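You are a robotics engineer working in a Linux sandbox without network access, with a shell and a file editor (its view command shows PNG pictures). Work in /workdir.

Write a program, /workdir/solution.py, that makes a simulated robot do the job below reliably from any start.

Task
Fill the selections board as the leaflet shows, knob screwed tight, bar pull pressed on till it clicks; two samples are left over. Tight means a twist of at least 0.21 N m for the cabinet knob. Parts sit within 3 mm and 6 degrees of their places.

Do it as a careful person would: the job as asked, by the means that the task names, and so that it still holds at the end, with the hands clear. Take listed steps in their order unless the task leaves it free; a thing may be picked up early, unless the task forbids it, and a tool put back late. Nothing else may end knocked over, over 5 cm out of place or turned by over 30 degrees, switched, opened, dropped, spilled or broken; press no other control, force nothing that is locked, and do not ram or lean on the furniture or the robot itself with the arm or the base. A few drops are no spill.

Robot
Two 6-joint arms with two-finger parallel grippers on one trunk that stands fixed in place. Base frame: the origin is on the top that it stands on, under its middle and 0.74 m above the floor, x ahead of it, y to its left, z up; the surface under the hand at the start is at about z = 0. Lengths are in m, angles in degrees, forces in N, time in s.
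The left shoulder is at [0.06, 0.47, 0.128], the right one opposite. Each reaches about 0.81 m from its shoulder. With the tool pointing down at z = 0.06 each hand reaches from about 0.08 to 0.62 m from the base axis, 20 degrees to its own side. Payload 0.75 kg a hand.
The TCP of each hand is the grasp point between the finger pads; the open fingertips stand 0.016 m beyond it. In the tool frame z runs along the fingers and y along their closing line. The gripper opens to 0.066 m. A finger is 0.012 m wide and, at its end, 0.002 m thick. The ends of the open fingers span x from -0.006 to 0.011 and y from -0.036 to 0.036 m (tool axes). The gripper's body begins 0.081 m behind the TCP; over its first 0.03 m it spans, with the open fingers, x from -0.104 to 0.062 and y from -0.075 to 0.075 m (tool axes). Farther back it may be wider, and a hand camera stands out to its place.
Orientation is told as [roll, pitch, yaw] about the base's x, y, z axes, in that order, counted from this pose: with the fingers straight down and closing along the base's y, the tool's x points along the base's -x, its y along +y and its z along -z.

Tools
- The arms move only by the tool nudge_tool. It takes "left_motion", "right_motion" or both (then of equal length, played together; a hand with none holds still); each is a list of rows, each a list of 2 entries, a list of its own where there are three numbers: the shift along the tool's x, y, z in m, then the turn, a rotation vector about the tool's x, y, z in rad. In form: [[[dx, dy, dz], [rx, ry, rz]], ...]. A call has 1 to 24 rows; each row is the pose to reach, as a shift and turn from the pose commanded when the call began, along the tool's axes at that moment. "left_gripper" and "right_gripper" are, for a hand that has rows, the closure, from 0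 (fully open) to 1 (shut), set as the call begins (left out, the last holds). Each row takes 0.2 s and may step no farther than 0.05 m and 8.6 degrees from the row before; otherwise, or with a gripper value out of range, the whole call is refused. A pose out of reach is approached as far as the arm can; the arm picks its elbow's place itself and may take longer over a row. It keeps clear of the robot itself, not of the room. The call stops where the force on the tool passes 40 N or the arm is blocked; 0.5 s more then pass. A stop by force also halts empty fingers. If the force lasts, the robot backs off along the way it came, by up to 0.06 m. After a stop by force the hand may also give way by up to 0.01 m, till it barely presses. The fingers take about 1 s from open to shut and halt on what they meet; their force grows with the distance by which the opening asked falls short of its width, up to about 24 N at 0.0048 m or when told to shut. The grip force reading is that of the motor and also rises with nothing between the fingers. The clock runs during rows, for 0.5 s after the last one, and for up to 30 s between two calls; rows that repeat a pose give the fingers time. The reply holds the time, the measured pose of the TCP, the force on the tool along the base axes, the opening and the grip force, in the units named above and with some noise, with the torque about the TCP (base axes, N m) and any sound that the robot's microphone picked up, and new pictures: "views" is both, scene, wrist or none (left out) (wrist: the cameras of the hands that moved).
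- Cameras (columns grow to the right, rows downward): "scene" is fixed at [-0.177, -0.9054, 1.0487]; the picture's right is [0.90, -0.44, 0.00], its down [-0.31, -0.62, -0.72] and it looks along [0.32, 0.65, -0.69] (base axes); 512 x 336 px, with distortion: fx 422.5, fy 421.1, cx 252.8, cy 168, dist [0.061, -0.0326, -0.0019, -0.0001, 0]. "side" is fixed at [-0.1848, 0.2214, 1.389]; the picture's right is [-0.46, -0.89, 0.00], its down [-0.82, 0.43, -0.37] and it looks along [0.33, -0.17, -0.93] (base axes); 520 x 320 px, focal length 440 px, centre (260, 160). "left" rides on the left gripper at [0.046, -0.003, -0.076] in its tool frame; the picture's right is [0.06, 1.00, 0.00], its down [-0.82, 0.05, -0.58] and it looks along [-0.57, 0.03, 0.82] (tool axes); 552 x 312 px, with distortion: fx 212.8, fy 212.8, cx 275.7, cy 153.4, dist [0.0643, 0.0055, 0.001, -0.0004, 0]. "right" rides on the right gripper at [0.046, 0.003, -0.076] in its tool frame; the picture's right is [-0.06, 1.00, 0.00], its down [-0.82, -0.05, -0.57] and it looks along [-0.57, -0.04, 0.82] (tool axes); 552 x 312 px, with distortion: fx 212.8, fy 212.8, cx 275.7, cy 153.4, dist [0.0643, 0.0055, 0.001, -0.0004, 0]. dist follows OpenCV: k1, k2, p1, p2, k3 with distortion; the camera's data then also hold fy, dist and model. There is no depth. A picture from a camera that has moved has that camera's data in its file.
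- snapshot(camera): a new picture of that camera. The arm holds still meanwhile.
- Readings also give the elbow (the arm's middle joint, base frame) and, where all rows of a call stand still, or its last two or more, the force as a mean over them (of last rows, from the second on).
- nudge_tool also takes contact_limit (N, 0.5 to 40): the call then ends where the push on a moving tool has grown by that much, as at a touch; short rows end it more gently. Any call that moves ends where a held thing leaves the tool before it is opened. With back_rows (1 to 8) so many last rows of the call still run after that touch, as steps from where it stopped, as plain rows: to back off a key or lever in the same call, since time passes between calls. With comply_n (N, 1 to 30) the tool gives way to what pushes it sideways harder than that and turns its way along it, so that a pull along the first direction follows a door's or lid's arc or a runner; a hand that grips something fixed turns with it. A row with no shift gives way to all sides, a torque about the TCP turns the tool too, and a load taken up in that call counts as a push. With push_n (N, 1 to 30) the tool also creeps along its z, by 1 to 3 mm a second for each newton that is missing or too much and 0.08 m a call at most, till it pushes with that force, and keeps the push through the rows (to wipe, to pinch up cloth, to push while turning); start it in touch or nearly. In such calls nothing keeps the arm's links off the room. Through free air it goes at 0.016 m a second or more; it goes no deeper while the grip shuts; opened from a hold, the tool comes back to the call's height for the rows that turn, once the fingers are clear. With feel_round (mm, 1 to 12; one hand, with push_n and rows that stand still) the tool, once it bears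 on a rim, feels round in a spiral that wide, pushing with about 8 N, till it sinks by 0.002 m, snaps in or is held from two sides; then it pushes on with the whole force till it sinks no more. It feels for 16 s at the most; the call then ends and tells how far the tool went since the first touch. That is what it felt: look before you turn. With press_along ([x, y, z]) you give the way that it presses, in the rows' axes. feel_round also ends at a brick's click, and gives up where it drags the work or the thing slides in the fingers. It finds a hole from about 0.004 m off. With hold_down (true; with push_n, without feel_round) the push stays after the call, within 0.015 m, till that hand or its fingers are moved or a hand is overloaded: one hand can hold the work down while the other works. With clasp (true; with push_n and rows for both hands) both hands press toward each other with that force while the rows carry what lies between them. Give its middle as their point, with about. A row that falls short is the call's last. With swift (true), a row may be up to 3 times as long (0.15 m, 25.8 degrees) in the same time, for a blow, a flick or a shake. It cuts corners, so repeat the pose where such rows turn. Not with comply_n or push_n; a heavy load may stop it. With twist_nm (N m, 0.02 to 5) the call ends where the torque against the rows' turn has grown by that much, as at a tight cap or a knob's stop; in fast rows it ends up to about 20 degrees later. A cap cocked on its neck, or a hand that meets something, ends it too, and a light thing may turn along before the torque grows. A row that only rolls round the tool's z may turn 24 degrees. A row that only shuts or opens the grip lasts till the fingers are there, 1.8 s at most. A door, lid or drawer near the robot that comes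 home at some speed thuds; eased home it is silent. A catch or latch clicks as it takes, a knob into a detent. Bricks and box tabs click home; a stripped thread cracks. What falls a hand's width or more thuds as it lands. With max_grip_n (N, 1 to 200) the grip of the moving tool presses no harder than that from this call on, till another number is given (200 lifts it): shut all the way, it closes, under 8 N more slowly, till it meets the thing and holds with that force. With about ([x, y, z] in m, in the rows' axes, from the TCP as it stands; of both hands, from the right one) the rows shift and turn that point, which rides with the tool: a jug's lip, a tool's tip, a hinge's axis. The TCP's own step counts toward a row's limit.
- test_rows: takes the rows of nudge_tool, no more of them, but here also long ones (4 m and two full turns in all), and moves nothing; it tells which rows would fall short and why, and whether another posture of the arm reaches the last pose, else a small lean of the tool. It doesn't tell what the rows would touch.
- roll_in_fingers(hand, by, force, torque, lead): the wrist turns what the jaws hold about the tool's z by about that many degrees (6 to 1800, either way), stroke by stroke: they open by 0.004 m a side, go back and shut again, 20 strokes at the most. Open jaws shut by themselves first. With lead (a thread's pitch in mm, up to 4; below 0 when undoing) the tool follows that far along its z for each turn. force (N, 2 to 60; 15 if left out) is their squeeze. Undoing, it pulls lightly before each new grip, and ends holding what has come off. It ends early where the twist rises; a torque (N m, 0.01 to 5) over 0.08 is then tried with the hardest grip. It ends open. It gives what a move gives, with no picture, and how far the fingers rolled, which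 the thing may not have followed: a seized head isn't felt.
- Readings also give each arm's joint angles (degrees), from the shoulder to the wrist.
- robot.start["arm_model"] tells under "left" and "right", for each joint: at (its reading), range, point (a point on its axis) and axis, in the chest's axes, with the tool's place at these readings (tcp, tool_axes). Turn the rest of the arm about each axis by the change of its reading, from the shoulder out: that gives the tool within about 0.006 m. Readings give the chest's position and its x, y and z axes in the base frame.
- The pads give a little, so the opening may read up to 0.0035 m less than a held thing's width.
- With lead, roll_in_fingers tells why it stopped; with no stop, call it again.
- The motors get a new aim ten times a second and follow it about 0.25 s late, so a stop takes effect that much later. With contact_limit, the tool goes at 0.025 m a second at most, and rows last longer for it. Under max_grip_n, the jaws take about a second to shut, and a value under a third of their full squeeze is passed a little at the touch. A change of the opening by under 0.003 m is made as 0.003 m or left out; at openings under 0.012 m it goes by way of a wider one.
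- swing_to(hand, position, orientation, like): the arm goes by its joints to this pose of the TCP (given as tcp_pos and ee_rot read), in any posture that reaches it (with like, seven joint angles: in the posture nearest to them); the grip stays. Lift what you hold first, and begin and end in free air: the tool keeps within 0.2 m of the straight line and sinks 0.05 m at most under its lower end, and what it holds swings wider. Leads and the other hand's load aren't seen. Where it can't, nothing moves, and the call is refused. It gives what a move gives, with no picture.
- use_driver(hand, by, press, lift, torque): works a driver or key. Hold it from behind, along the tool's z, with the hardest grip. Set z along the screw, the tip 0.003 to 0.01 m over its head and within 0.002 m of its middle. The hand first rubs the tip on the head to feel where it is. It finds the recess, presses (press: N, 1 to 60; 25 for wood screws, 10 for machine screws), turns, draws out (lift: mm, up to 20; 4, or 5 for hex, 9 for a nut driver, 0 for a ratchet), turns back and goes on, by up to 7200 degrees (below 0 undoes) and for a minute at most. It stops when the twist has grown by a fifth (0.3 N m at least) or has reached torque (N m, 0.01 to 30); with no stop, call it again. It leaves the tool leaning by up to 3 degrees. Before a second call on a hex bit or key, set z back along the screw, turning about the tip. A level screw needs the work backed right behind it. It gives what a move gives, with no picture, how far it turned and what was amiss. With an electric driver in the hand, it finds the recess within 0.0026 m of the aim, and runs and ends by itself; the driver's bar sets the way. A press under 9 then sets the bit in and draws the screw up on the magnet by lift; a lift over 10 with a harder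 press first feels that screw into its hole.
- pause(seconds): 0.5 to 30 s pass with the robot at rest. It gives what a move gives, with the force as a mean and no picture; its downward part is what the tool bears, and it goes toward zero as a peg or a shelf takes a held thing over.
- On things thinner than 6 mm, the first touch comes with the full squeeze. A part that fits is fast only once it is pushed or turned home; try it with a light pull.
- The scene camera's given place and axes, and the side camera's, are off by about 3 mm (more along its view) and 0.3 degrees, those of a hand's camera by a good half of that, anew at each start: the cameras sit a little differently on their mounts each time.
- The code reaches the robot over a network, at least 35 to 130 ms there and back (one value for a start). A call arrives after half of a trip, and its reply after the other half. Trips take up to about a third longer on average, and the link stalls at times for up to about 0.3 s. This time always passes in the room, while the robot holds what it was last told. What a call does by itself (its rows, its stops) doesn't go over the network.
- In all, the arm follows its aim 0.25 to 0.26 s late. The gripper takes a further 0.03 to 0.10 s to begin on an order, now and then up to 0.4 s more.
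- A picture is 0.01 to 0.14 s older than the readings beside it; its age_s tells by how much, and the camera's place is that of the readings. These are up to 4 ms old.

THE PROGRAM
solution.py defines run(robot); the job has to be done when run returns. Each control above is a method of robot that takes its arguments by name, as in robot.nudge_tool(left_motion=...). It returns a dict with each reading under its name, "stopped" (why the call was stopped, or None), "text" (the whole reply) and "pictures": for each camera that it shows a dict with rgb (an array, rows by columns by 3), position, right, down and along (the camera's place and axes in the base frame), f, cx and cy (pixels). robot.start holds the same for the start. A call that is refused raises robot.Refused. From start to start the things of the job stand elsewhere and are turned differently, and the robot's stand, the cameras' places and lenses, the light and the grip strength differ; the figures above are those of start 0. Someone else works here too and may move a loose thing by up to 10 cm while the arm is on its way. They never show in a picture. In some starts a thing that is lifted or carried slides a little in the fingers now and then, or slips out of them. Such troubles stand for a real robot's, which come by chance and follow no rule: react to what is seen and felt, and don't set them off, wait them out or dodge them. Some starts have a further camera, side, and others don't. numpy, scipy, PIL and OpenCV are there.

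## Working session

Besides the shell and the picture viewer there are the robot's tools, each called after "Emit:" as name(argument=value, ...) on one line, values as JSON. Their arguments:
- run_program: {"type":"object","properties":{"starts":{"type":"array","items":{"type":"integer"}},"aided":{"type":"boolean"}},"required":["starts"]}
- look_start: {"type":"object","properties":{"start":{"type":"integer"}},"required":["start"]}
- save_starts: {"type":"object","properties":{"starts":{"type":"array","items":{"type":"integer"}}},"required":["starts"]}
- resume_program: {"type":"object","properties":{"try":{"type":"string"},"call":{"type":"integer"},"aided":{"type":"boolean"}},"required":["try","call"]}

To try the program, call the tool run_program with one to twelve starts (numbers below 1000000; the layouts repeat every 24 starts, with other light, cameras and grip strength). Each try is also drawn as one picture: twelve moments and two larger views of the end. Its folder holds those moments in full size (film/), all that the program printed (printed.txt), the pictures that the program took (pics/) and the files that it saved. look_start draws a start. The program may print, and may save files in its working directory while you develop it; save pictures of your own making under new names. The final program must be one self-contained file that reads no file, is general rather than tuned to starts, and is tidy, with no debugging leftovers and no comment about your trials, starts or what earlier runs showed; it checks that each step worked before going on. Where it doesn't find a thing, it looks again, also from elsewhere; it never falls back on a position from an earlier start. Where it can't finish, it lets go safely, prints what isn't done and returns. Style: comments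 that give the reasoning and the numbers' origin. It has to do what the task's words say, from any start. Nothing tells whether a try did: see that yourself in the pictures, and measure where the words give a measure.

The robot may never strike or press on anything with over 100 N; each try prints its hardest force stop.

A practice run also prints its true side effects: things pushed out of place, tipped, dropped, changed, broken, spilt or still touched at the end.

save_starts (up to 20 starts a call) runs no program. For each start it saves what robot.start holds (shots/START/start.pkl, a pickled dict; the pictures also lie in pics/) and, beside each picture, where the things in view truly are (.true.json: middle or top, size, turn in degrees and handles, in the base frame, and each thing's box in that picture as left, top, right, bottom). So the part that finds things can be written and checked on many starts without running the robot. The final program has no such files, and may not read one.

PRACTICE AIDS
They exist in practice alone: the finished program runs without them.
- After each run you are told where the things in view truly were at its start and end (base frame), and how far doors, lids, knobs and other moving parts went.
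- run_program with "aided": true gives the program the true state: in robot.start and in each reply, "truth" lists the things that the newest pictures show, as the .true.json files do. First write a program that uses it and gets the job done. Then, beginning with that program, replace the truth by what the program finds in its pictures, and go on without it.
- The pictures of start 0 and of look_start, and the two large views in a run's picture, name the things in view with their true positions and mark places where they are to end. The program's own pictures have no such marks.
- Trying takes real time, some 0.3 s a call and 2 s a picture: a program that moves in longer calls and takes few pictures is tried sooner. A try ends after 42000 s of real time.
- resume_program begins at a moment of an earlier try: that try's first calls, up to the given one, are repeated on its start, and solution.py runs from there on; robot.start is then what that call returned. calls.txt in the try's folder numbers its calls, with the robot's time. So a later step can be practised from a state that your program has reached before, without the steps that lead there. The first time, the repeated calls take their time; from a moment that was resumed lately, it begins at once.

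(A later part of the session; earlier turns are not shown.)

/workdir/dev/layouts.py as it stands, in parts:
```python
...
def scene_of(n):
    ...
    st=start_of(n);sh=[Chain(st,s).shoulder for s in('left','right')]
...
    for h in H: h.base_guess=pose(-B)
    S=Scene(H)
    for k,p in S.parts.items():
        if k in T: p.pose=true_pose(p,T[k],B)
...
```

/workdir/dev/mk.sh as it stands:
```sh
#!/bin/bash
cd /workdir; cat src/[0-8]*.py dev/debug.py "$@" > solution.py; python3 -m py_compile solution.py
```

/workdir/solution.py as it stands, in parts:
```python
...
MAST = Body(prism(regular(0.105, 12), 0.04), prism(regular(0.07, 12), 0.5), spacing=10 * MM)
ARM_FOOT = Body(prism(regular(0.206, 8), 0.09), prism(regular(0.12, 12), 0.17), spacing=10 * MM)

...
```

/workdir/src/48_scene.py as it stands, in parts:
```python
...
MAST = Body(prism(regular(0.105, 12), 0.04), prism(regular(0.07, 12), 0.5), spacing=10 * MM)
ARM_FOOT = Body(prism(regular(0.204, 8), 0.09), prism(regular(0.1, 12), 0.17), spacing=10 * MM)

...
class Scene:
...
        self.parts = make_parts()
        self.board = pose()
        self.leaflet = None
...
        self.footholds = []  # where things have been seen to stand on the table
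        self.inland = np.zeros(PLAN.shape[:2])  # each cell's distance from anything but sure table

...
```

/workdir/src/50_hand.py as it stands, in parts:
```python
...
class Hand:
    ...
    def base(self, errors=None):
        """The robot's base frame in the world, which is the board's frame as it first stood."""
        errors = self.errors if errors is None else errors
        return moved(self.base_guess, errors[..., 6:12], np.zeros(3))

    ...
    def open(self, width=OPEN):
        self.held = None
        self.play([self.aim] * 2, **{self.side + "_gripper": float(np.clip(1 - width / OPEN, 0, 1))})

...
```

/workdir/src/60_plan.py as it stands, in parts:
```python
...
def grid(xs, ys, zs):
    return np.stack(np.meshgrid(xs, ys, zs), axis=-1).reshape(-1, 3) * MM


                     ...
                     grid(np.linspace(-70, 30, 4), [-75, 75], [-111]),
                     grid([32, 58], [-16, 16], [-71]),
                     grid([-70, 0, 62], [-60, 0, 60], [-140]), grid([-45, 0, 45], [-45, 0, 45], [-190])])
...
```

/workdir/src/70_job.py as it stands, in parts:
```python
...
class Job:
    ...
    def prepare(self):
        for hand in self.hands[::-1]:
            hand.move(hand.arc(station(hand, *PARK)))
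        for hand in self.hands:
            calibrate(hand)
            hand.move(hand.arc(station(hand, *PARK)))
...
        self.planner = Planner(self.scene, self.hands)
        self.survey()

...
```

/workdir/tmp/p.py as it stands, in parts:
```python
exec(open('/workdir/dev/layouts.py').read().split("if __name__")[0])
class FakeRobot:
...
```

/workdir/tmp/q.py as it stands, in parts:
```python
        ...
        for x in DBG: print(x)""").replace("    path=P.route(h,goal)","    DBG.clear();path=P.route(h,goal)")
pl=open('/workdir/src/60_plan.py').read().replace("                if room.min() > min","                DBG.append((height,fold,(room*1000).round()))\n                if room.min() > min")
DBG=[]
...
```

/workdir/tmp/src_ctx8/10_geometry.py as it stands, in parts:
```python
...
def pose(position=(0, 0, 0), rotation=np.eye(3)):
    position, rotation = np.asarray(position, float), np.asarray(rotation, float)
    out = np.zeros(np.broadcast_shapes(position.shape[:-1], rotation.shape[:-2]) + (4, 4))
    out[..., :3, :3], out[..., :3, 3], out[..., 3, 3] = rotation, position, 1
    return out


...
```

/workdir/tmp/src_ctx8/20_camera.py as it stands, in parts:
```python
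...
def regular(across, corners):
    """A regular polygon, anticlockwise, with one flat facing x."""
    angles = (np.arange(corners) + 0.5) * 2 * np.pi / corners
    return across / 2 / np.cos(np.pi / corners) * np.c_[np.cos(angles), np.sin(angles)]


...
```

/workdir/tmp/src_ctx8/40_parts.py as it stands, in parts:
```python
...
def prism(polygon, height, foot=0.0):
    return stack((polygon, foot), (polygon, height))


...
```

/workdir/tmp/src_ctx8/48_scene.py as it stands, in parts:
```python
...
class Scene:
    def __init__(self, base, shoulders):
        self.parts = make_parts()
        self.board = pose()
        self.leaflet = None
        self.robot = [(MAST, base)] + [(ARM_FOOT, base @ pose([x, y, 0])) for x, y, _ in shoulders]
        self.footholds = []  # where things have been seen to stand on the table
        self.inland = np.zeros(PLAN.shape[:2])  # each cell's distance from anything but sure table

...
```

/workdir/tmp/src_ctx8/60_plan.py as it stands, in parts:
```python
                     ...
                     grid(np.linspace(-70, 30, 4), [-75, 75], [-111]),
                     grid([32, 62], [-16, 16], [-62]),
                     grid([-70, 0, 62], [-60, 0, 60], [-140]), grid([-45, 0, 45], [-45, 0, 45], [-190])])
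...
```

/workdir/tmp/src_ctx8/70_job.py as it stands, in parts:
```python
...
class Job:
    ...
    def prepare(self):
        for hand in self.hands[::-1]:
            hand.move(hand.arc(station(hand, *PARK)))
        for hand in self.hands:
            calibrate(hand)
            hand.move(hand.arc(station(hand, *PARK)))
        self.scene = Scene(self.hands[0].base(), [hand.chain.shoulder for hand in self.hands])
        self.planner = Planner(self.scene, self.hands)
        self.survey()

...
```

```bash
cd /workdir && python3 - <<'E'
def sub(f,a,b,n=1):
    s=open(f).read();assert s.count(a)==n,(f,a,s.count(a));open(f,'w').write(s.replace(a,b))
sub('src/48_scene.py','prism(regular(0.206, 8), 0.09), prism(regular(0.12, 12), 0.17)','prism(regular(0.204, 8), 0.09), prism(regular(0.1, 12), 0.17)')
sub('src/48_scene.py','''    def __init__(self, base, shoulders):
''','''    def __init__(self, hands):
''')
sub('src/48_scene.py','''        self.robot = [(MAST, base)] + [(ARM_FOOT, base @ pose([x, y, 0])) for x, y, _ in shoulders]
''','''        # The arms' ideas of the base differ by up to 15 mm; each one's holds best beside its own foot.
        self.robot = [(MAST, hands[0].base())] + [
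            (ARM_FOOT, hand.base() @ pose(hand.chain.shoulder * [1, 1, 0])) for hand in hands]
''')
sub('src/70_job.py','Scene(self.hands[0].base(), [hand.chain.shoulder for hand in self.hands])','Scene(self.hands)')
sub('src/60_plan.py','grid([32, 62], [-16, 16], [-62])','grid([32, 58], [-16, 16], [-71])')
sub('dev/layouts.py','''    S=Scene(pose(-B),sh)
''','''    class R: start=st
    H=[Hand(R,s) for s in('left','right')]
    for h in H: h.base_guess=pose(-B)
    S=Scene(H)
''')
E
grep -rn "Scene(" src dev tmp/*.py | grep -v "^src/48" | cut -c1-120; python3 tmp/f2.py; sed -n '/^305 /,/^470 /p' runs/031_start70/log.txt | cut -c1-210 | head -70
```

```text
src/70_job.py:99:        self.scene = Scene(self.hands)
dev/layouts.py:15:    S=Scene(H)
dev/seat.py:2:SC=Scene(pose(),[])
tmp/l.py:7:    t0=time.time();S=Scene(pose(-B),[(0.06,0.47,0),(0.06,-0.47,0)]);S.read_survey(V);out=[]
tmp/s2.py:15:    S=Scene(pose(base),[np.array([0.06,0.47,0.128]),np.array([0.06,-0.47,0.128])]);S.board=V[-1]['board']
tmp/solution_029.py:1679:        self.scene = Scene(self.hands[0].base(), [hand.chain.shoulder for hand in self.hands])
backplate [-170.13 -384.44   -0.67] rel [  21.02  130.85 -128.  ]
   2.3 20 6 30 40 [11, 40, 13, 27]
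   2.4 20 5 30 40 [11, 40, 12, 20]
   2.7 20 7 29 40 [11, 40, 8, 17]
   3.0 20 4 29 40 [11, 40, 6, 14]
   inf 20 17 0 0 [8, 30, 12, 20]
backplate [-170.13 -384.44   -0.67] rel [  21.02  130.85 -128.  ]
   1.5 20 6 30 40 [15, 40, 13, 31]
   1.5 20 5 30 40 [15, 40, 13, 25]
   1.7 20 7 29 40 [15, 40, 12, 21]
   1.9 20 4 29 40 [15, 40, 8, 17]
   2.7 10 6 24 33 [9, 40, 13, 19]
orange [-117.72 -423.8     0.51] rel [ 130.41  -14.21 -126.74]
   inf 30 4 35 40 [21, 40, -1, 12]
   inf 30 1 2 3 [18, 40, -1, 12]
   inf 20 4 29 40 [12, 40, -2, 6]
   inf 20 1 5 5 [-5, 30, -1, 7]
   inf 10 4 24 33 [7, 34, -7, -2]
orange [-117.72 -423.8     0.51] rel [ 130.41  -14.21 -126.74]
   1.5 20 4 29 40 [23, 40, 9, 17]
   1.7 30 4 35 40 [24, 40, 11, 24]
   3.5 10 4 24 33 [12, 40, 5, 10]
   3.8 30 5 32 42 [25, 40, 3, 15]
   inf 30 1 2 3 [28, 40, 11, 24]
orange [-117.33 -423.87    0.23] rel [ 130.46  -13.94 -126.3 ]
   18.2 30 4 35 40 [17, 40, 0, 13]
   inf 20 4 30 40 [13, 40, 0, 8]
   inf 30 1 2 3 [20, 40, 0, 13]
   inf 20 1 5 5 [-4, 26, 0, 8]
   inf 10 4 24 33 [3, 35, -6, -1]
orange [-117.33 -423.87    0.23] rel [ 130.46  -13.94 -126.3 ]
   1.5 20 4 30 40 [23, 40, 9, 17]
   1.7 30 4 35 40 [24, 40, 11, 24]
   3.4 10 4 24 33 [12, 40, 5, 10]
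   4.1 30 5 32 42 [24, 40, 3, 15]
   inf 30 1 2 3 [28, 40, 11, 24]
305 !! nudge_tool ['stopped in row 10 (right hand): the held thing left the tool; the commanded pose is now the measured one']
305 TROUBLE the teal has slipped out of the fingers T[129.  58.  22.] y124.0 t80
314 find board [ 0.5 -0.1 -0.2  0.   0.   0.1] 0.9798387096774194
373 survey [223.1  35.8   0.2] ash:[ 54. 310.   2.]1.6 teal:[114.  57.   9.]1.2 orange:[-118. -424.    0.]1.9 green:[-273. -276.   -0.]1.9 blue:[  21. -479.   -1.]2.0 yellow:[  26. -380.   -0.]1.9 pink:[ -83. -
375 plan teal right 5.7 lean 21 10 open [54. 60.] True [ 45.  43.  62.  18.  61.  17.  70.  43.  60.   4.  67. -21.]
379    lead [-1.2 -2.1 -9.  -0.7  0.7 -0.1] [ 0.06 -0.55  0.01  0.07 -0.15 -0.  ]
380 loose teal [ 0.4 -0.6  0.5 -1.5  5.4  3.1] 0.94
381    lead [-0.6 -1.3  0.9 -0.3 -0.1 -0. ] [ 0.03 -0.33 -0.23  0.27 -0.17 -0.08]
382    lead [-0.   1.2  0.6 -0.1  0.1 -0.1] [-0.01 -0.47  0.07  0.3  -0.34 -0.25]
383    lead [ 1.  -0.7 -0.1 -0.  -0.2  0.1] [ 0.01 -0.45  0.03  0.36 -0.29 -0.19]
384 loose teal [-1.7 -0.4 -0.2 -3.5  2.4 15.7] 0.99
384 TROUBLE a pose is out of the right arm's reach T[121.  55.  20.] y142.0 t42
392 find board [-0.3  0.  -0.  -0.   0.  -0. ] 0.979253112033195
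451 survey [222.9  34.3   0.2] ash:[ 54. 310.   1.]1.6 teal:[116.  54.   5.]1.2 orange:[-118. -424.    1.]1.8 green:[-273. -276.    0.]1.9 blue:[  21. -479.    0.]2.0 yellow:[  26. -380.   -0.]1.9 pink:[ -83. -
456 plan teal left 18.8 lean -11 -20 open [60. 60.] True [  51.   50.   49.    1.   71. -157.   76.   26.   92.  -24.   69.  -68.]
461    lead [ 1.1  1.6 -1.2 -0.2  0.7  0. ] [ 0.37  0.27  0.53 -0.13 -0.46  0.  ]
462 loose teal [ 2.2  0.6  6.7 -0.   2.2 -3.2] 1.27
463    lead [-0.5 -1.  -0.3  0.1  0.1 -0.1] [ 0.31  0.02  0.98 -0.12 -0.75 -0.01]
464    lead [ 0.9  1.3 -1.1  0.1  0.1  0.1] [ 0.38 -0.    0.94 -0.11 -0.76  0.03]
465 loose teal [-0.3  0.1  0.1  0.5  4.5 -2. ] 1.29
465 take teal left [-0.7  1.3 -1.1 -1.8 -4.4  1.2] 3
466 way out [0. 0. 0.]
468   held [ 0.4  0.  -1.1 -0.  -1.3  0.1] [0.75 0.75] [0.56 0.61]
471   held [ 0.5 -0.  -0.6 -0.   0.   0.2] [0.87 0.87] [0.41 0.44]
471   board 4 [-0.3 -0.5  0.3 -0.  -0.   0.1] 0.9
472    lead [ 0.2  2.  -1.3 -0.2  0.2  0.2] [ 0.4   0.62 -0.16 -0.02  0.17 -0.3 ]
474   held [ 0.2  0.2 -0.8  0.  -1.4 -0.3] [0.89 0.89] [0.68 0.71]
474   board 1 [-0.3 -0.7  0.4  0.   0.   0.1] 0.9
474    lead [-0.3 -2.1  1.8  0.3  0.1 -0.1] [ 0.35  0.44  0.39 -0.12 -0.32 -0.05]
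474  hover [-0.6 -2.1  1.8 -0.6  1.2  0.4]
476   held [ 0.2  0.2 -1.   0.1 -1.8 -0.3] [0.9 0.9] [0.74 0.71]
476   board 1 [-0.1 -0.8  0.3  0.   0.   0.1] 0.99
476    lead [-0.8  0.2  0.1  0.3 -0.  -0.3] [ 0.28  0.42  0.4  -0.08 -0.41  0.05]
476  hover [-0.9  0.3  0.4  0.   0.3 -0.2]
478   held [ 0.3  0.3 -1.   0.1 -1.5 -0.4] [0.89 0.89] [0.67 0.63]
478   board 1 [-0.1 -0.6  0.3  0.   0.   0.1] 0.95
478    lead [ 1.2  0.4 -0.7 -0.1 -0.1 -0.1] [ 0.34  0.43  0.32 -0.03 -0.29  0.07]
478  hover [ 1.4  0.2 -0.7  0.  -0.3 -0. ]
480   held [ 0.4  0.2 -1.1  0.1 -1.  -0.2] [0.88 0.88] [0.73 0.69]
480   board 1 [-0.2 -0.8  0.4  0.1  0.   0.1] 0.94
480    lead [ 0.5  0.5  1.   0.1 -0.2 -0.1] [ 0.34  0.48  0.29  0.04 -0.31  0.09]
480  hover [ 0.7  0.7  1.1  0.4 -0.6 -0.3]
481 landed [ 0.5 -0.5 -2.3 -0.1  0.2  0. ] [-0.2 -1.4  3.4] 4.4
486 pushed teal [ 0.3 -0.8 -4.5 -0.4 -0.9  0.4] [-1.4 -0.7 13.4] 
487   held [ 0.8  0.2 -2.3  0.  -0.5 -0. ] [0.89 0.89] [0.73 0.73]
487   kin [ 0.3 -1.5 -3.3 -0.1 -1.3  0.2] seen [ 0.3 -1.4 -3.4 -0.1 -1.3  0.1] 0.97
487   rise -2.7 0.8
490   board 4 [-0.4 -0.8  0.3 -0.   0.   0. ] 0.91
490   at
493   board 4 [-0.5 -0.4  0.1  0.   0.1  0.1] 0.91
493   at
493   fit [-0.8 -2.6  3.2 -7.3  1.8 -1.8] 0.87 1.84
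493   fit [-0.7 -2.7  3.2 -7.7  1.4 -1.8] 0.87 1.84
493 seated teal [-0.7 -2.7  3.2 -7.7  1.4 -1.8] 1.84 rise 6.5 T[-68. 133.  25.] y-153.0 t10
495 plan teal left 0.9 lean 8 0 open [60. 60.] True [ 63.  20. 100.   3.  54.  26.  66.  23.  95.  -3.  62. -86.]
499    lead [ 1.7  1.   0.7 -0.1 -0.2  0. ] [ 0.55  0.69 -0.04  0.13  0.11 -0.06]
500 loose teal [ 0.7  0.1  1.2 -4.  -2.6 -1.4] 1.77
501    lead [ 0.2  0.4  0.2  0.1 -0.  -0.3] [ 0.57  0.68  0.    0.18 -0.02  0.09]
502    lead [ 0.8 -1.3  0.4 -0.2  0.2 -0.1] [ 0.64  0.61  0.15 -0.01 -0.05  0.28]
503 loose teal [ 0.2  0.  -0.5  0.7 -0.9  0.3] 1.8
503 take teal left [ 1.3  0.8  0.5 -1.4 -0.5 -0.2] 3
504 way out [ 0. -0.  0.]
506   held [ 0.4  0.1 -0.2 -0.1  3.  -0.2] [0.91 0.95] [0.96 0.96]
509   held [ 0.3  0.1 -0.3 -0.3  2.7 -0.2] [0.91 0.91] [0.94 0.94]
509   board 4 [-0.1 -0.3  0.1 -0.  -0.  -0. ] 0.9
510    lead [ 0.4 -0.1  0.8  0.2 -0.2 -0.2] [ 0.38  0.56  0.29  0.38 -0.3  -0.1 ]
512   held [ 0.4  0.2 -0.1 -0.3  2.9 -0.3] [0.91 0.91] [0.98 0.98]
512   board 1 [-0.1 -0.4  0.2 -0.  -0.  -0.1] 0.81
512    lead [ 0.1 -1.2 -1.   0.1 -0.2  0. ] [ 0.29  0.39  0.44  0.52 -0.29 -0.26]
512  hover [ 0.2 -1.  -1.3  0.2 -0.3  0.2]
```

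```bash
cd /workdir && for r in runs/0[12345]*_start*; do [ -f $r/moves.txt ] || continue; grep -h "left the tool" $r/moves.txt | while read l; do n=$(echo "$l" | cut -d' ' -f1); echo "$(basename $r) $(echo "$l" | sed -E "s/\[.stopped in (row [0-9]+).*/\1/" | cut -c1-110) | $(grep -E "^$n TROUBLE" $r/log.txt | cut -d' ' -f4,11- | sed -E 's/ +/ /g') $(grep -h -A3 "^$n " $r/moves.txt | grep -o "heard[^']*" | head -1)"; done; done; grep -l "slipped out" runs/*/printed.txt | wc -l; ls -d runs/0[23]*_start* | wc -l
```

```text
021_start7 540 921.6 nudge r 19 {} [0.3436, -0.0989, 0.0779] [-3.2, -4.8, -2.0] 0.0 row 19 | backplate T[ 34. -122. 35.] y-153.0 t180 
022_start12 702 1414.7 nudge r 5 {} [0.3802, -0.2465, 0.0487] [-3.3, -1.7, -1.1] 0.0 row 5 | pull T[ 110. -243. 7.] y75.0 t90 
022_start5 164 263.9 nudge r 17 {} [0.3413, -0.117, 0.1117] [-2.4, -2.1, -1.6] 0.0 row 4 | knob T[ 24. -103. 56.] y-86.0 t0 
022_start9 143 216.1 nudge r 5 {} [0.2283, -0.4662, 0.0627] [0.8, 0.5, 2.3] 0.0 row 5 | knob T[ -28. -450. 15.] y-30.0 t0 
022_start9 369 558.7 nudge r 16 {} [0.2818, -0.1371, 0.1188] [-2.0, -1.5, -2.1] 0.0 row 3 |  
022_start9 526 770.9 nudge r 5 {} [0.2728, -0.1405, 0.1027] [1.9, 0.3, 0.5] 0.0 row 5 | knob T[ 19. -122. 55.] y-119.0 t0 
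024_start12 145 205.5 nudge r 5 {} [0.3735, -0.3259, 0.0622] [2.0, 0.6, 1.3] 0.0 row 5 | knob T[ 66. -318. 15.] y-15.0 t0 
026_start10 850 1585.6 nudge r 5 {} [0.38, -0.3284, 0.0557] [2.4, 1.2, 0.4] 0.0 row 5 | pull T[ 97. -324. 7.] y178.0 t90 
026_start4 787 1365.2 nudge r 23 {} [0.0271, -0.2235, 0.0583] [-0.8, -1.0, -0.3] 0.0 row 1 | pull T[-308. -199. 7.] y26.0 t90 
026_start4 890 1519.0 nudge r 5 {} [0.4178, -0.3298, 0.0703] [-3.8, -1.4, -1.5] 0.0 row 5 | pull T[ 125. -321. 17.] y-87.0 t0 
026_start6 148 221.5 nudge l 14 {} [0.2729, 0.1945, 0.109] [-0.7, 0.9, 0.1] 0.0 row 6 | walnut T[-53. 234. 10.] y-79.0 t0 
027_start24 311 503.8 nudge r 23 {} [0.1921, -0.4341, 0.0681] [3.3, 0.5, -1.3] 0.0 row 1 | orange  
027_start26 232 366.4 nudge l 17 {} [0.3315, 0.0455, 0.0887] [1.4, -3.4, 0.4] 0.0 row 6 | granite  
028_start41 842 1609.4 nudge r 15 {} [0.3541, -0.272, 0.0763] [0.6, -0.2, 0.5] 0.0 row 1 | pull  
028_start50 568 882.7 nudge r 5 {} [0.3085, -0.3314, 0.0645] [3.4, 1.4, 1.1] 0.0 row 5 | knob  
029_start44 272 426.7 nudge l 5 {} [0.0777, -0.1044, 0.0525] [0.8, -4.8, 1.1] 0.0 row 5 | teal  
031_start70 305 460.4 nudge r 17 {} [0.3208, 0.029, 0.0925] [1.1, 0.0, -1.6] 0.0 row 10 | teal T[129. 58. 22.] y124.0 t80 
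031_start71 111 161.0 nudge l 5 {} [0.2359, 0.4121, 0.0664] [0.1, -0.1, 0.8] 0.0 row 5 | oak T[-56. 416. 10.] y-104.0 t0 
031_start76 372 626.4 nudge r 17 {} [0.2339, -0.0233, 0.0798] [-3.4, -7.6, -2.1] 0.0 row 3 | green T[-68. -12. 21.] y-37.0 t0 
16
48
```

```bash
cd /workdir && sed -n 200,300p src/40_parts.py; cat src/45_search.py
```

```text
    """For poses near T: is the part's colour just inside its top and not just outside its outline?

    The sides don't count: they lie in shade or mirror the table."""
    sums, counts, sizes = np.zeros((2, len(poses))), np.zeros((2, len(poses))), np.zeros((2, 1))
    for view in views:
        eye = apply(inverse(T), view.pose[None, :3, 3])[0]
        gap = 2.2 * np.linalg.norm(eye) / view.focal[0]  # 2.2 px clear an edge's blur
        edges = part.body.edges(eye)
        outside = (edges.points + gap * edges.outward)[edges.labels == 1]
        for k, points in enumerate((part.body.tops(eye, T[2, :3], gap), outside)):
            if len(points):
                uv = view.pixels(apply(inverse(view.pose) @ poses, points))
                clear = view.clear(uv)
                sums[k] += (sample(view.chances[part.colour], uv) * clear).sum(axis=1)
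                counts[k] += clear.sum(axis=1)
                sizes[k] += len(points)
    inner, outer = sums / np.maximum(counts, 1)
    return (inner - outer) * np.minimum(counts / (0.25 * sizes + 1), 1).prod(axis=0)


def edge_scores(part, views, T, poses):
    """For poses near T, from 0 to 1: how much do the pictures change across the part's edges?"""
    sums, counts = np.zeros((2, len(poses)))
    for view in views:
        edges = seen_edges(part, view, T)
        _, normal = view.normals(inverse(view.pose) @ T, edges)
        uv = view.pixels(apply(inverse(view.pose) @ poses, edges.points))
        rise = np.linalg.norm(sample(view.opponents, uv + 0.6 * normal)
                              - sample(view.opponents, uv - 0.6 * normal), axis=-1)
        sums += (view.clear(uv) * rise / (rise + 0.08)).sum(axis=1)
        counts += view.clear(uv).sum(axis=1)
    return sums / np.maximum(counts, 25)


def edge_and_colour_scores(part, views, T, poses):
    return edge_scores(part, views, T, poses) + 0.3 * colour_scores(part, views, T, poses)


def search_edges(part, views, T, frame, spread):
    """The pose within about spread of T at which the part's edges and colour show best."""
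    free = np.eye(6)[np.asarray(spread) > 0]
    step = evolve(lambda steps, _: edge_and_colour_scores(part, views, T, stepped(T, frame, steps @ free)),
                  free @ spread, 5, 1500, 300)
    return stepped(T, frame, step @ free)


def match_colour(part, views, T, frame, spread, rounds=5):
    """The pose within about spread of T whose outline best rings the part's colour."""
    free = np.eye(6)[np.asarray(spread) > 0]
    step = evolve(lambda steps, _: colour_scores(part, views, T, stepped(T, frame, steps @ free)),
                  free @ spread, rounds, 100 * len(free), 40 * len(free))
    T = stepped(T, frame, step @ free)
    return T, colour_scores(part, views, T, T[None])[0]


def match_edges(part, views, T, frame, spread, start=None, sunk=-1.0, creases=False):
    """The pose within about spread of T that fits the pictures' edges, sought from start.

    With it comes the share of its outline, and of its creases if asked, that lies on an edge.
    The part's edges up to the height sunk are taken to be hidden in a recess."""
    spread = np.maximum(spread, 1e-7)
    step = np.zeros(6) if start is None else difference(inverse(frame) @ start @ inverse(T) @ frame, pose())
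    for reach in (3, 2.5, 2, 1.5):
        now, matches = stepped(T, frame, step), []
        for view in views:
            edges = seen_edges(part, view, now)
            uv, normal = view.normals(inverse(view.pose) @ now, edges)
            seen = view.clear(uv) & (edges.points[:, 2] > sunk)
            if seen.any():
                steps, rise = profiles(view.opponents, uv[seen], normal[seen], reach)
                offset, height = nearest_peak(steps, np.linalg.norm(rise, axis=-1), reach)
                matches.append((view, edges[seen], uv[seen] + offset[:, None] * normal[seen],
                                normal[seen], np.clip(height / 0.1, 0, 1) * (height > 0.035)))
        if not matches:
            return T, 0.0
        trust = np.concatenate([match[4] for match in matches])
        counted = creases | (np.concatenate([match[1].labels for match in matches]) == 1)

        def misses(steps):
            poses = stepped(T, frame, step + steps)
            return np.hstack([((view.pixels(apply(inverse(view.pose) @ poses, edges.points)) - found)
                               * normal).sum(axis=-1) for view, edges, found, normal, _ in matches])

        for _ in range(3):
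            miss, jacobian = slopes(misses, 6)
            weight = trust / (1 + (miss / (0.35 * reach)) ** 2)
            step = step - np.linalg.solve(jacobian.T @ (jacobian * weight[:, None]) + np.diag(spread**-2),
                                          jacobian.T @ (weight * miss) + step / spread**2)
        share = ((abs(miss) < 0.9) & (trust > 0) & counted).sum() / max(counted.sum(), 25)
    return stepped(T, frame, step), share


# --------------------------------------------------------------------------------------
# Finding things in a set of pictures
# --------------------------------------------------------------------------------------
# The leaflet is an A3 sheet that leans back by 27 degrees on a prop. Its frame has the origin
# under the middle of the sheet's lower edge; the body is the whole tent.
LEAFLET_WIDTH, LEAFLET_SLOPE = 0.42, np.array([0.132, 0.0, 0.265])
LEAFLET = Body(stack((rectangle(0.193, LEAFLET_WIDTH) + [0.0965, 0], 0),
                     (rectangle(2 * MM, LEAFLET_WIDTH) + LEAFLET_SLOPE[:2], LEAFLET_SLOPE[2])),
               spacing=10 * MM)

CELL = 3 * MM
PLAN = np.stack(np.meshgrid(np.arange(-0.42, 0.44, CELL), np.arange(-0.68, 0.68, CELL),
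                            indexing="ij"), axis=-1)


def paint_hull(plan, points, value):
    cells = np.round((points[:, :2] - PLAN[0, 0])[:, ::-1] / CELL).astype(np.int32)
    cv2.fillConvexPoly(plan, cv2.convexHull(cells), float(value))


def locate_leaflet(views):
    """The leaflet's pose, from where white paper meets the table, and how well that shows."""
    slope, across = unit(LEAFLET_SLOPE), np.linspace(-0.2, 0.2, 30)
    rising = np.linspace(0.01, 0.2, 14)
    border = np.vstack([np.c_[0 * across, across, 0 * across]]
                       + [rising[:, None] * slope + [0, side * LEAFLET_WIDTH / 2, 0] for side in (-1, 1)])
    inward = np.repeat([slope, [0, 1, 0], [0, -1, 0]], [30, 14, 14], axis=0)
    guess = flat_pose(0.19, 0, 0, 0)  # only the middle of the search, which spans the whole table
    papers = [view.chances["marble"] + view.chances["ash"] for view in views]

    def score(steps, number):
        poses = moved(guess, steps @ np.eye(6)[[0, 1, 5]])
        depth = max(3 * MM, 20 * MM * 0.6**number)
        sums, counts = np.zeros((2, len(steps), len(border)))
        for view, paper in zip(views, papers):
            inner, outer = (view.project(apply(poses, border + k * depth * inward)) for k in (1, -1))
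            clear = view.clear(inner) & view.clear(outer)
            sums += (sample(paper, inner) - sample(paper, outer)) * clear
            counts += clear
        return (sums / (counts + 0.5)).mean(axis=1)

    step = evolve(score, np.array([0.06, 0.1, 12 * DEG]), 8, 2500, 400)
    return moved(guess, step @ np.eye(6)[[0, 1, 5]]), score(step[None], 8)[0]


def hide(view, body, T):
    """Mask the pixels that a body covers."""
    local = apply(inverse(view.pose) @ T, body.points)
    uv = view.pixels(local[local[:, 2] > 0.2 * np.linalg.norm(local, axis=1)])
    if len(uv):
        cv2.fillConvexPoly(view.hidden, cv2.convexHull(np.round(uv).astype(np.int32)), 1)


def worth(view, points):
    """How well a view shows these places: near and from above is best."""
    sight = view.pose[:3, 3] - points
    distance = np.linalg.norm(sight, axis=-1)
    return view.clear(view.project(points)) * np.clip(sight[..., 2] / distance, 0, 1) ** 3 / distance


def plan_maps(views, colours, heights):
    """The chance of each colour over the table's plan, at these heights, as all views see it."""
    points = np.dstack([PLAN, np.broadcast_to(heights, PLAN.shape[:2])])
    sums, total = dict.fromkeys(colours, 0.0), 0.3
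    for view in views:
        uv, weight = view.project(points), worth(view, points)
        total = total + weight
        for colour in colours:
            sums[colour] = sums[colour] + weight * sample(view.chances[colour], uv)
    return {colour: np.float32(sums[colour] / total) for colour in colours}


def plan_matches(part, rest, chance, free, count):
    """The free places and the yaws at which the part's plan best rings a patch of this chance."""
    period = part.period if rest[2, 2] > 0.5 else 2 * np.pi
    half = int(part.body.radius / CELL) + 6
    yaws, responses = np.arange(0, max(period, 1e-3) - 1e-6, 12 * DEG), []
    for yaw in yaws:
        inside = np.zeros((2 * half + 1, 2 * half + 1), np.uint8)
        for corners in part.body.pieces:
            cells = apply(flat_pose(0, 0, 0, yaw) @ rest, corners)[:, 1::-1] / CELL + half
            cv2.fillConvexPoly(inside, cv2.convexHull(np.round(cells * 16).astype(np.int32)), 1, shift=4)
        ring = cv2.dilate(inside, cv2.getStructuringElement(cv2.MORPH_ELLIPSE, (9, 9))) - inside
        # The ring counts double, so that the border of a large patch, such as an arm, is no match.
        kernel = np.float32(inside / inside.sum() - 2 * (ring / ring.sum()))
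        responses.append(cv2.filter2D(chance, -1, kernel) * free)
    response, which, matches = np.max(responses, axis=0), np.argmax(responses, axis=0), []
    while len(matches) < count and response.max() > 0.1:
        cell = np.unravel_index(response.argmax(), response.shape)
        matches.append((PLAN[cell], yaws[which[cell]]))
        response[np.linalg.norm(PLAN - PLAN[cell], axis=-1) < 35 * MM] = 0
    return matches


def hole_shows(part, views, T):
    """From 0 to 1, how clearly the middle of a part's top is darker than its surroundings."""
    rings = [np.c_[regular(across, 12), np.full(12, part.height)] for across in (3 * MM, 17 * MM)]
    contrasts = []
    for view in views:
        uv = view.project(apply(T, np.array(rings)))
        if view.clear(uv).all():
            inner, outer = sample(view.opponents, uv)[..., 0]
            contrasts.append(1 - inner.min() / (np.percentile(outer, 25) + 0.02))
    return np.clip((np.mean(contrasts) - 0.1) / 0.2, 0, 1) if contrasts else 0.5


def fit_resting(part, views, T, reach, tilt=0.0):
    """The pose within about reach of T of a part at rest, and a score from 0 to 2."""
    frame = pose(apply(T, part.body.middle[None])[0])
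    yaw = 0.0 if part.period == 0 and T[2, 2] > 0.5 else 6 * DEG
    T, _ = match_colour(part, views, T, frame, np.array([reach, reach, 1.5 * MM + 0.02 * tilt, tilt, tilt, yaw]))
    frame = pose(apply(T, part.body.middle[None])[0])
    T, share = match_edges(part, views, T, frame, np.array([4 * MM, 4 * MM, 3 * MM, tilt, tilt, yaw]))
    score = share + colour_scores(part, views, T, T[None])[0]
    if part.name in ("backplate", "knob", "yellow"):  # alike from above, but for the plate's hole
        score -= 0.6 * abs(hole_shows(part, views, T) - (part.name == "backplate"))
    return T, score


def best_views(views, at, count=4):
    """The views that show the surroundings of a place best."""
    ring = at + np.c_[regular(50 * MM, 8), np.zeros(8)]
    worths = np.array([worth(view, ring).mean() for view in views])
    return [views[k] for k in np.argsort(-worths)[:count] if worths[k] > 0.25 * worths.max()]
```

```bash
cd /workdir && dev/mk.sh && (THR=9 python3 tmp/p.py 0 1 2 3 4 5 6 7 8 9 10 11 > tmp/o1 &  THR=9 python3 tmp/p.py 12 13 14 15 16 17 18 19 20 21 22 23 > tmp/o2; wait); cat tmp/o1 tmp/o2 | grep -E '!!!|NO ROUTE|room'
```

```text
(no output)
```

Emit:
run_program(starts=[94,114,99,102,103,104])

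```text
start 94: the program ran to its end; ended at 1618 s after 889 calls; force stops 0; side effects: none; picture: runs/033_start94/film.png
truly, at the start (base frame, m): oak flooring sample middle [0.491, 0.298, 0.01], turned 87.0 degrees; walnut flooring sample middle [0.436, 0.162, 0.01], turned -95.0 degrees; marble counter sample middle [0.176, 0.356, 0.01], turned -96.0 degrees; granite counter sample middle [0.138, 0.143, 0.01], turned -27.0 degrees; teal hexagon tile middle [0.473, -0.086, 0.009], turned -179.0 degrees; orange hexagon tile middle [0.187, -0.484, 0.009], turned -25.0 degrees; green paint puck middle [0.033, -0.336, 0.009], turned -162.0 degrees; blue paint puck middle [0.326, -0.539, 0.009], turned 149.0 degrees; yellow paint puck middle [0.331, -0.439, 0.009], turned -130.0 degrees; knob backplate middle [0.443, -0.332, 0.005], turned 144.0 degrees; cabinet knob middle [0.115, -0.274, 0.015], turned -133.0 degrees; bar pull middle [0.421, -0.461, 0.007], turned 170.0 degrees; selections board middle [0.305, -0.06, 0.023], turned -90.0 degrees; ash flooring sample middle [0.36, 0.25, 0.01], turned -90.0 degrees; selections leaflet middle [0.621, -0.024, 0.133], turned -90.0 degrees; pink paint puck middle [0.222, -0.36, 0.009], turned -90.0 degrees
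truly, at the end (base frame, m): oak flooring sample middle [0.345, 0.074, 0.022], turned 90.0 degrees; walnut flooring sample middle [0.345, 0.008, 0.022], turned -90.0 degrees; marble counter sample middle [0.377, -0.061, 0.022], turned 0.0 degrees; granite counter sample middle [0.313, -0.061, 0.022], turned 90.0 degrees; teal hexagon tile middle [0.237, 0.075, 0.021], turned -150.0 degrees; orange hexagon tile middle [0.237, 0.007, 0.021], turned -30.0 degrees; green paint puck middle [0.237, -0.073, 0.021], turned 106.0 degrees; blue paint puck middle [0.237, -0.132, 0.021], turned -136.0 degrees; yellow paint puck middle [0.237, -0.192, 0.021], turned 5.0 degrees; knob backplate middle [0.345, -0.155, 0.03], turned -163.0 degrees; cabinet knob middle [0.345, -0.155, 0.05], turned -83.0 degrees; bar pull middle [0.345, -0.206, 0.047], turned -90.0 degrees; pink paint puck middle [0.222, -0.36, 0.009], turned -90.0 degrees; ash flooring sample middle [0.36, 0.25, 0.01], turned -90.0 degrees; porch column middle [0.428, 0.745, 0.024], turned -90.0 degrees; selections board middle [0.305, -0.06, 0.023], turned -90.0 degrees
orange: the right arm was stopped: it fell short
The board is filled.
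calls 889 t 1617.8

start 114: the program crashed; ended at 579 s after 355 calls; force stops 0; side effects: none; picture: runs/033_start114/film.png
truly, at the start (base frame, m): oak flooring sample middle [0.374, 0.464, 0.01], turned -14.0 degrees; walnut flooring sample middle [0.289, 0.282, 0.01], turned -93.0 degrees; marble counter sample middle [0.035, 0.277, 0.01], turned -70.0 degrees; granite counter sample middle [0.072, 0.16, 0.01], turned -12.0 degrees; teal hexagon tile middle [0.44, -0.249, 0.009], turned -100.0 degrees; orange hexagon tile middle [0.18, -0.405, 0.009], turned -94.0 degrees; green paint puck middle [0.333, -0.24, 0.009], turned 58.0 degrees; blue paint puck middle [0.099, -0.224, 0.009], turned -99.0 degrees; yellow paint puck middle [0.254, -0.374, 0.009], turned -48.0 degrees; knob backplate middle [0.085, -0.343, 0.005], turned 40.0 degrees; cabinet knob middle [0.023, -0.199, 0.015], turned -71.0 degrees; bar pull middle [0.399, -0.352, 0.007], turned -166.0 degrees; selections leaflet middle [0.511, 0.077, 0.133], turned -95.0 degrees; selections board middle [0.255, 0.04, 0.023], turned -90.0 degrees; ash flooring sample middle [0.31, 0.35, 0.01], turned -90.0 degrees; pink paint puck middle [0.172, -0.26, 0.009], turned -90.0 degrees
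truly, at the end (base frame, m): oak flooring sample middle [0.295, 0.175, 0.022], turned -90.0 degrees; walnut flooring sample middle [0.295, 0.108, 0.022], turned 90.0 degrees; marble counter sample middle [0.327, 0.04, 0.022], turned -90.0 degrees; granite counter sample middle [0.263, 0.04, 0.022], turned 0.0 degrees; teal hexagon tile middle [0.187, 0.175, 0.021], turned 149.0 degrees; orange hexagon tile middle [0.187, 0.109, 0.021], turned 90.0 degrees; green paint puck middle [0.333, -0.24, 0.009], turned 58.0 degrees; blue paint puck middle [0.099, -0.224, 0.009], turned -99.0 degrees; yellow paint puck middle [0.254, -0.374, 0.009], turned -48.0 degrees; knob backplate middle [0.085, -0.343, 0.005], turned 40.0 degrees; cabinet knob middle [0.023, -0.199, 0.015], turned -71.0 degrees; bar pull middle [0.399, -0.352, 0.007], turned -166.0 degrees; selections board middle [0.255, 0.04, 0.023], turned -90.0 degrees; ash flooring sample middle [0.31, 0.35, 0.01], turned -90.0 degrees; selections leaflet middle [0.511, 0.077, 0.133], turned -95.0 degrees; pink paint puck middle [0.172, -0.26, 0.009], turned -90.0 degrees
  r = _umath_linalg.det(a, signature=signature)
calls 355 t 578.9
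Traceback (most recent call last):
  File "solution.py", line 2189, in run
    try: run0(RB[0])
         ~~~~^^^^^^^
  File "solution.py", line 2137, in run
    job.fit(job.scene.parts[name])
    ~~~~~~~^^^^^^^^^^^^^^^^^^^^^^^
  File "solution.py", line 2211, in g
    return f(self,x,*a,**k)
  File "solution.py", line 2122, in fit
    self.bring(part)
    ~~~~~~~~~~^^^^^^
  File "solution.py", line 1987, in bring
    if self.sight_seated(hand, part, height * (part.name in ("knob", "pull"))):
       ~~~~~~~~~~~~~~~~~^^^^^^^^^^^^^^^^^^^^^^^^^^^^^^^^^^^^^^^^^^^^^^^^^^^^^^
  File "solution.py", line 1830, in sight_seated
    self.sight_board(view, part, scene.board @ seat, True)
    ~~~~~~~~~~~~~~~~^^^^^^^^^^^^^^^^^^^^^^^^^^^^^^^^^^^^^^
  File "solution.py", line 1811, in sight_board
    log('  board', doubt, mmd(difference(view.pose @ inverse(camera) @ self.scene.seat(part), self.scene.seat(part))), round(share, 2))  #D
                              ~~~~~~~~~~^^^^^^^^^^^^^^^^^^^^^^^^^^^^^^^^^^^^^^^^^^^^^^^^^^^^^^^^^^^^^^^^^^^^^^^^^^^^
  File "solution.py", line 63, in difference
    return np.concatenate([A[..., :3, 3] - B[..., :3, 3], vector_of(spin)], axis=-1)
                                                          ~~~~~~~~~^^^^^^
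  File "solution.py", line 45, in vector_of
    return Rotation.from_matrix(rotation).as_rotvec()
           ~~~~~~~~~~~~~~~~~~~~^^^^^^^^^^
  File "scipy/spatial/transform/_rotation.pyx", line 1159, in scipy.spatial.transform._rotation.Rotation.from_matrix
numpy.linalg.LinAlgError: SVD did not converge

start 99: the program ran to its end; ended at 1553 s after 814 calls; force stops 0; side effects: none; picture: runs/033_start99/film.png
truly, at the start (base frame, m): oak flooring sample middle [0.315, 0.404, 0.01], turned 8.0 degrees; walnut flooring sample middle [0.267, 0.223, 0.01], turned -102.0 degrees; marble counter sample middle [0.213, 0.378, 0.01], turned -156.0 degrees; granite counter sample middle [0.046, 0.195, 0.01], turned 163.0 degrees; teal hexagon tile middle [0.355, -0.293, 0.009], turned 91.0 degrees; orange hexagon tile middle [0.481, -0.388, 0.009], turned 4.0 degrees; green paint puck middle [0.387, -0.385, 0.009], turned 30.0 degrees; blue paint puck middle [0.312, -0.437, 0.009], turned -15.0 degrees; yellow paint puck middle [0.473, 0.031, 0.009], turned -145.0 degrees; knob backplate middle [0.194, -0.413, 0.005], turned 147.0 degrees; cabinet knob middle [0.22, -0.227, 0.015], turned -136.0 degrees; bar pull middle [0.482, -0.292, 0.007], turned -113.0 degrees; selections board middle [0.305, -0.01, 0.023], turned -90.0 degrees; selections leaflet middle [0.619, 0.037, 0.133], turned -88.0 degrees; pink paint puck middle [0.222, -0.31, 0.009], turned -90.0 degrees; ash flooring sample middle [0.36, 0.3, 0.01], turned -90.0 degrees
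truly, at the end (base frame, m): oak flooring sample middle [0.345, 0.125, 0.022], turned 90.0 degrees; walnut flooring sample middle [0.345, 0.058, 0.022], turned -90.0 degrees; marble counter sample middle [0.377, -0.01, 0.022], turned 0.0 degrees; granite counter sample middle [0.313, -0.01, 0.022], turned -90.0 degrees; teal hexagon tile middle [0.237, 0.126, 0.021], turned 30.0 degrees; orange hexagon tile middle [0.237, 0.059, 0.021], turned -30.0 degrees; green paint puck middle [0.237, -0.022, 0.021], turned 30.0 degrees; blue paint puck middle [0.237, -0.082, 0.021], turned 45.0 degrees; yellow paint puck middle [0.237, -0.142, 0.021], turned 95.0 degrees; knob backplate middle [0.345, -0.104, 0.03], turned 103.0 degrees; cabinet knob middle [0.345, -0.105, 0.05], turned -69.0 degrees; bar pull middle [0.345, -0.156, 0.047], turned 90.0 degrees; ash flooring sample middle [0.36, 0.3, 0.01], turned -90.0 degrees; pink paint puck middle [0.222, -0.31, 0.009], turned -90.0 degrees; porch column middle [0.428, 0.795, 0.024], turned -90.0 degrees
teal: the teal is not where it was
The board is filled.
calls 814 t 1552.7

start 102: the program ran to its end; ended at 1463 s after 832 calls; force stops 0; side effects: none; picture: runs/033_start102/film.png
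truly, at the start (base frame, m): oak flooring sample middle [0.212, 0.329, 0.01], turned 22.0 degrees; walnut flooring sample middle [0.276, 0.227, 0.01], turned -94.0 degrees; marble counter sample middle [0.118, 0.296, 0.01], turned 169.0 degrees; granite counter sample middle [0.106, 0.184, 0.01], turned -69.0 degrees; teal hexagon tile middle [0.346, -0.296, 0.009], turned 153.0 degrees; orange hexagon tile middle [0.534, -0.373, 0.009], turned -77.0 degrees; green paint puck middle [0.526, -0.243, 0.009], turned 92.0 degrees; blue paint puck middle [0.155, -0.365, 0.009], turned -18.0 degrees; yellow paint puck middle [0.185, -0.239, 0.009], turned 114.0 degrees; knob backplate middle [0.233, -0.4, 0.005], turned 148.0 degrees; cabinet knob middle [0.094, -0.139, 0.015], turned -41.0 degrees; bar pull middle [0.426, -0.481, 0.007], turned -4.0 degrees; selections board middle [0.305, -0.01, 0.023], turned -90.0 degrees; selections leaflet middle [0.577, 0.07, 0.133], turned -77.0 degrees; ash flooring sample middle [0.36, 0.3, 0.01], turned -90.0 degrees; pink paint puck middle [0.222, -0.31, 0.009], turned -90.0 degrees
truly, at the end (base frame, m): oak flooring sample middle [0.345, 0.125, 0.022], turned 90.0 degrees; walnut flooring sample middle [0.345, 0.058, 0.022], turned -90.0 degrees; marble counter sample middle [0.377, -0.01, 0.022], turned 0.0 degrees; granite counter sample middle [0.313, -0.01, 0.022], turned 0.0 degrees; teal hexagon tile middle [0.237, 0.125, 0.021], turned 30.0 degrees; orange hexagon tile middle [0.237, 0.058, 0.021], turned -90.0 degrees; green paint puck middle [0.237, -0.021, 0.021], turned -88.0 degrees; blue paint puck middle [0.237, -0.081, 0.021], turned 151.0 degrees; yellow paint puck middle [0.237, -0.141, 0.021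], turned -171.0 degrees; knob backplate middle [0.344, -0.105, 0.03], turned -151.0 degrees; cabinet knob middle [0.345, -0.105, 0.05], turned 35.0 degrees; bar pull middle [0.345, -0.156, 0.047], turned -90.0 degrees; ash flooring sample middle [0.36, 0.3, 0.01], turned -90.0 degrees; pink paint puck middle [0.222, -0.31, 0.009], turned -90.0 degrees; selections leaflet middle [0.577, 0.07, 0.133], turned -77.0 degrees
blue: the blue has slipped out of the fingers
The board is filled.
calls 832 t 1462.6

start 103: the program ran to its end; ended at 1839 s after 1152 calls; force stops 0; side effects: none; picture: runs/033_start103/film.png
truly, at the start (base frame, m): oak flooring sample middle [0.296, 0.427, 0.01], turned -53.0 degrees; walnut flooring sample middle [0.394, 0.225, 0.01], turned -88.0 degrees; marble counter sample middle [0.1, 0.218, 0.01], turned 129.0 degrees; granite counter sample middle [0.206, 0.229, 0.01], turned -105.0 degrees; teal hexagon tile middle [0.039, -0.092, 0.009], turned 127.0 degrees; orange hexagon tile middle [0.411, -0.495, 0.009], turned -100.0 degrees; green paint puck middle [0.314, -0.444, 0.009], turned 163.0 degrees; blue paint puck middle [0.082, -0.32, 0.009], turned 153.0 degrees; yellow paint puck middle [0.491, -0.286, 0.009], turned -173.0 degrees; knob backplate middle [0.135, -0.005, 0.005], turned 41.0 degrees; cabinet knob middle [0.464, -0.035, 0.015], turned -22.0 degrees; bar pull middle [0.505, -0.2, 0.007], turned -109.0 degrees; ash flooring sample middle [0.36, 0.3, 0.01], turned -90.0 degrees; selections board middle [0.305, -0.01, 0.023], turned -90.0 degrees; selections leaflet middle [0.611, 0.064, 0.133], turned -91.0 degrees; pink paint puck middle [0.222, -0.31, 0.009], turned -90.0 degrees
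truly, at the end (base frame, m): oak flooring sample middle [0.345, 0.125, 0.022], turned -90.0 degrees; walnut flooring sample middle [0.345, 0.057, 0.022], turned -90.0 degrees; marble counter sample middle [0.377, -0.011, 0.022], turned -90.0 degrees; granite counter sample middle [0.313, -0.011, 0.022], turned 0.0 degrees; teal hexagon tile middle [0.237, 0.125, 0.021], turned 30.0 degrees; orange hexagon tile middle [0.237, 0.058, 0.021], turned 90.0 degrees; green paint puck middle [0.237, -0.023, 0.021], turned -62.0 degrees; blue paint puck middle [0.237, -0.082, 0.021], turned -168.0 degrees; yellow paint puck middle [0.237, -0.142, 0.021], turned -53.0 degrees; knob backplate middle [0.345, -0.105, 0.03], turned 134.0 degrees; cabinet knob middle [0.446, -0.037, 0.013], turned -40.0 degrees; bar pull middle [0.505, -0.2, 0.007], turned -109.0 degrees; ash flooring sample middle [0.36, 0.3, 0.01], turned -90.0 degrees; pink paint puck middle [0.222, -0.31, 0.009], turned -90.0 degrees; porch column middle [0.428, 0.795, 0.024], turned -90.0 degrees
blue: the blue does not go into its place
knob: the fingers do not get down round the knob
knob: the fingers have not got hold of the knob
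knob: the fingers have not got hold of the knob
knob: a pose is out of the right arm's reach
knob: the fingers do not get down round the knob
knob: the fingers do not get down round the knob
Giving up: the knob could not be fitted, and the later steps have to wait for it
Not done: knob, pull
calls 1152 t 1839.1

start 104: the program ran to its end; ended at 1608 s after 816 calls; force stops 0; side effects: none; picture: runs/033_start104/film.png
truly, at the start (base frame, m): oak flooring sample middle [0.439, 0.436, 0.01], turned -96.0 degrees; walnut flooring sample middle [0.424, 0.224, 0.01], turned -103.0 degrees; marble counter sample middle [0.241, 0.307, 0.01], turned 53.0 degrees; granite counter sample middle [0.131, 0.101, 0.01], turned -141.0 degrees; teal hexagon tile middle [0.425, -0.262, 0.009], turned 95.0 degrees; orange hexagon tile middle [0.262, -0.244, 0.009], turned 12.0 degrees; green paint puck middle [0.113, -0.053, 0.009], turned 146.0 degrees; blue paint puck middle [0.394, -0.372, 0.009], turned -33.0 degrees; yellow paint puck middle [0.463, -0.332, 0.009], turned -91.0 degrees; knob backplate middle [0.166, -0.355, 0.005], turned 12.0 degrees; cabinet knob middle [0.134, -0.255, 0.015], turned 91.0 degrees; bar pull middle [0.322, -0.468, 0.007], turned 52.0 degrees; selections board middle [0.305, -0.01, 0.023], turned -90.0 degrees; ash flooring sample middle [0.36, 0.3, 0.01], turned -90.0 degrees; selections leaflet middle [0.586, -0.068, 0.133], turned -85.0 degrees; pink paint puck middle [0.222, -0.31, 0.009], turned -90.0 degrees
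truly, at the end (base frame, m): oak flooring sample middle [0.345, 0.125, 0.022], turned -90.0 degrees; walnut flooring sample middle [0.345, 0.058, 0.022], turned -90.0 degrees; marble counter sample middle [0.377, -0.01, 0.022], turned -180.0 degrees; granite counter sample middle [0.313, -0.01, 0.022], turned -90.0 degrees; teal hexagon tile middle [0.237, 0.125, 0.021], turned 30.0 degrees; orange hexagon tile middle [0.237, 0.059, 0.021], turned -90.0 degrees; green paint puck middle [0.237, -0.022, 0.021], turned 166.0 degrees; blue paint puck middle [0.237, -0.081, 0.021], turned 11.0 degrees; yellow paint puck middle [0.237, -0.141, 0.021], turned 104.0 degrees; knob backplate middle [0.345, -0.105, 0.03], turned 57.0 degrees; cabinet knob middle [0.345, -0.105, 0.05], turned 157.0 degrees; bar pull middle [0.345, -0.156, 0.047], turned -90.0 degrees; ash flooring sample middle [0.36, 0.3, 0.01], turned -90.0 degrees; pink paint puck middle [0.222, -0.31, 0.009], turned -90.0 degrees
The board is filled.
calls 816 t 1607.9
```

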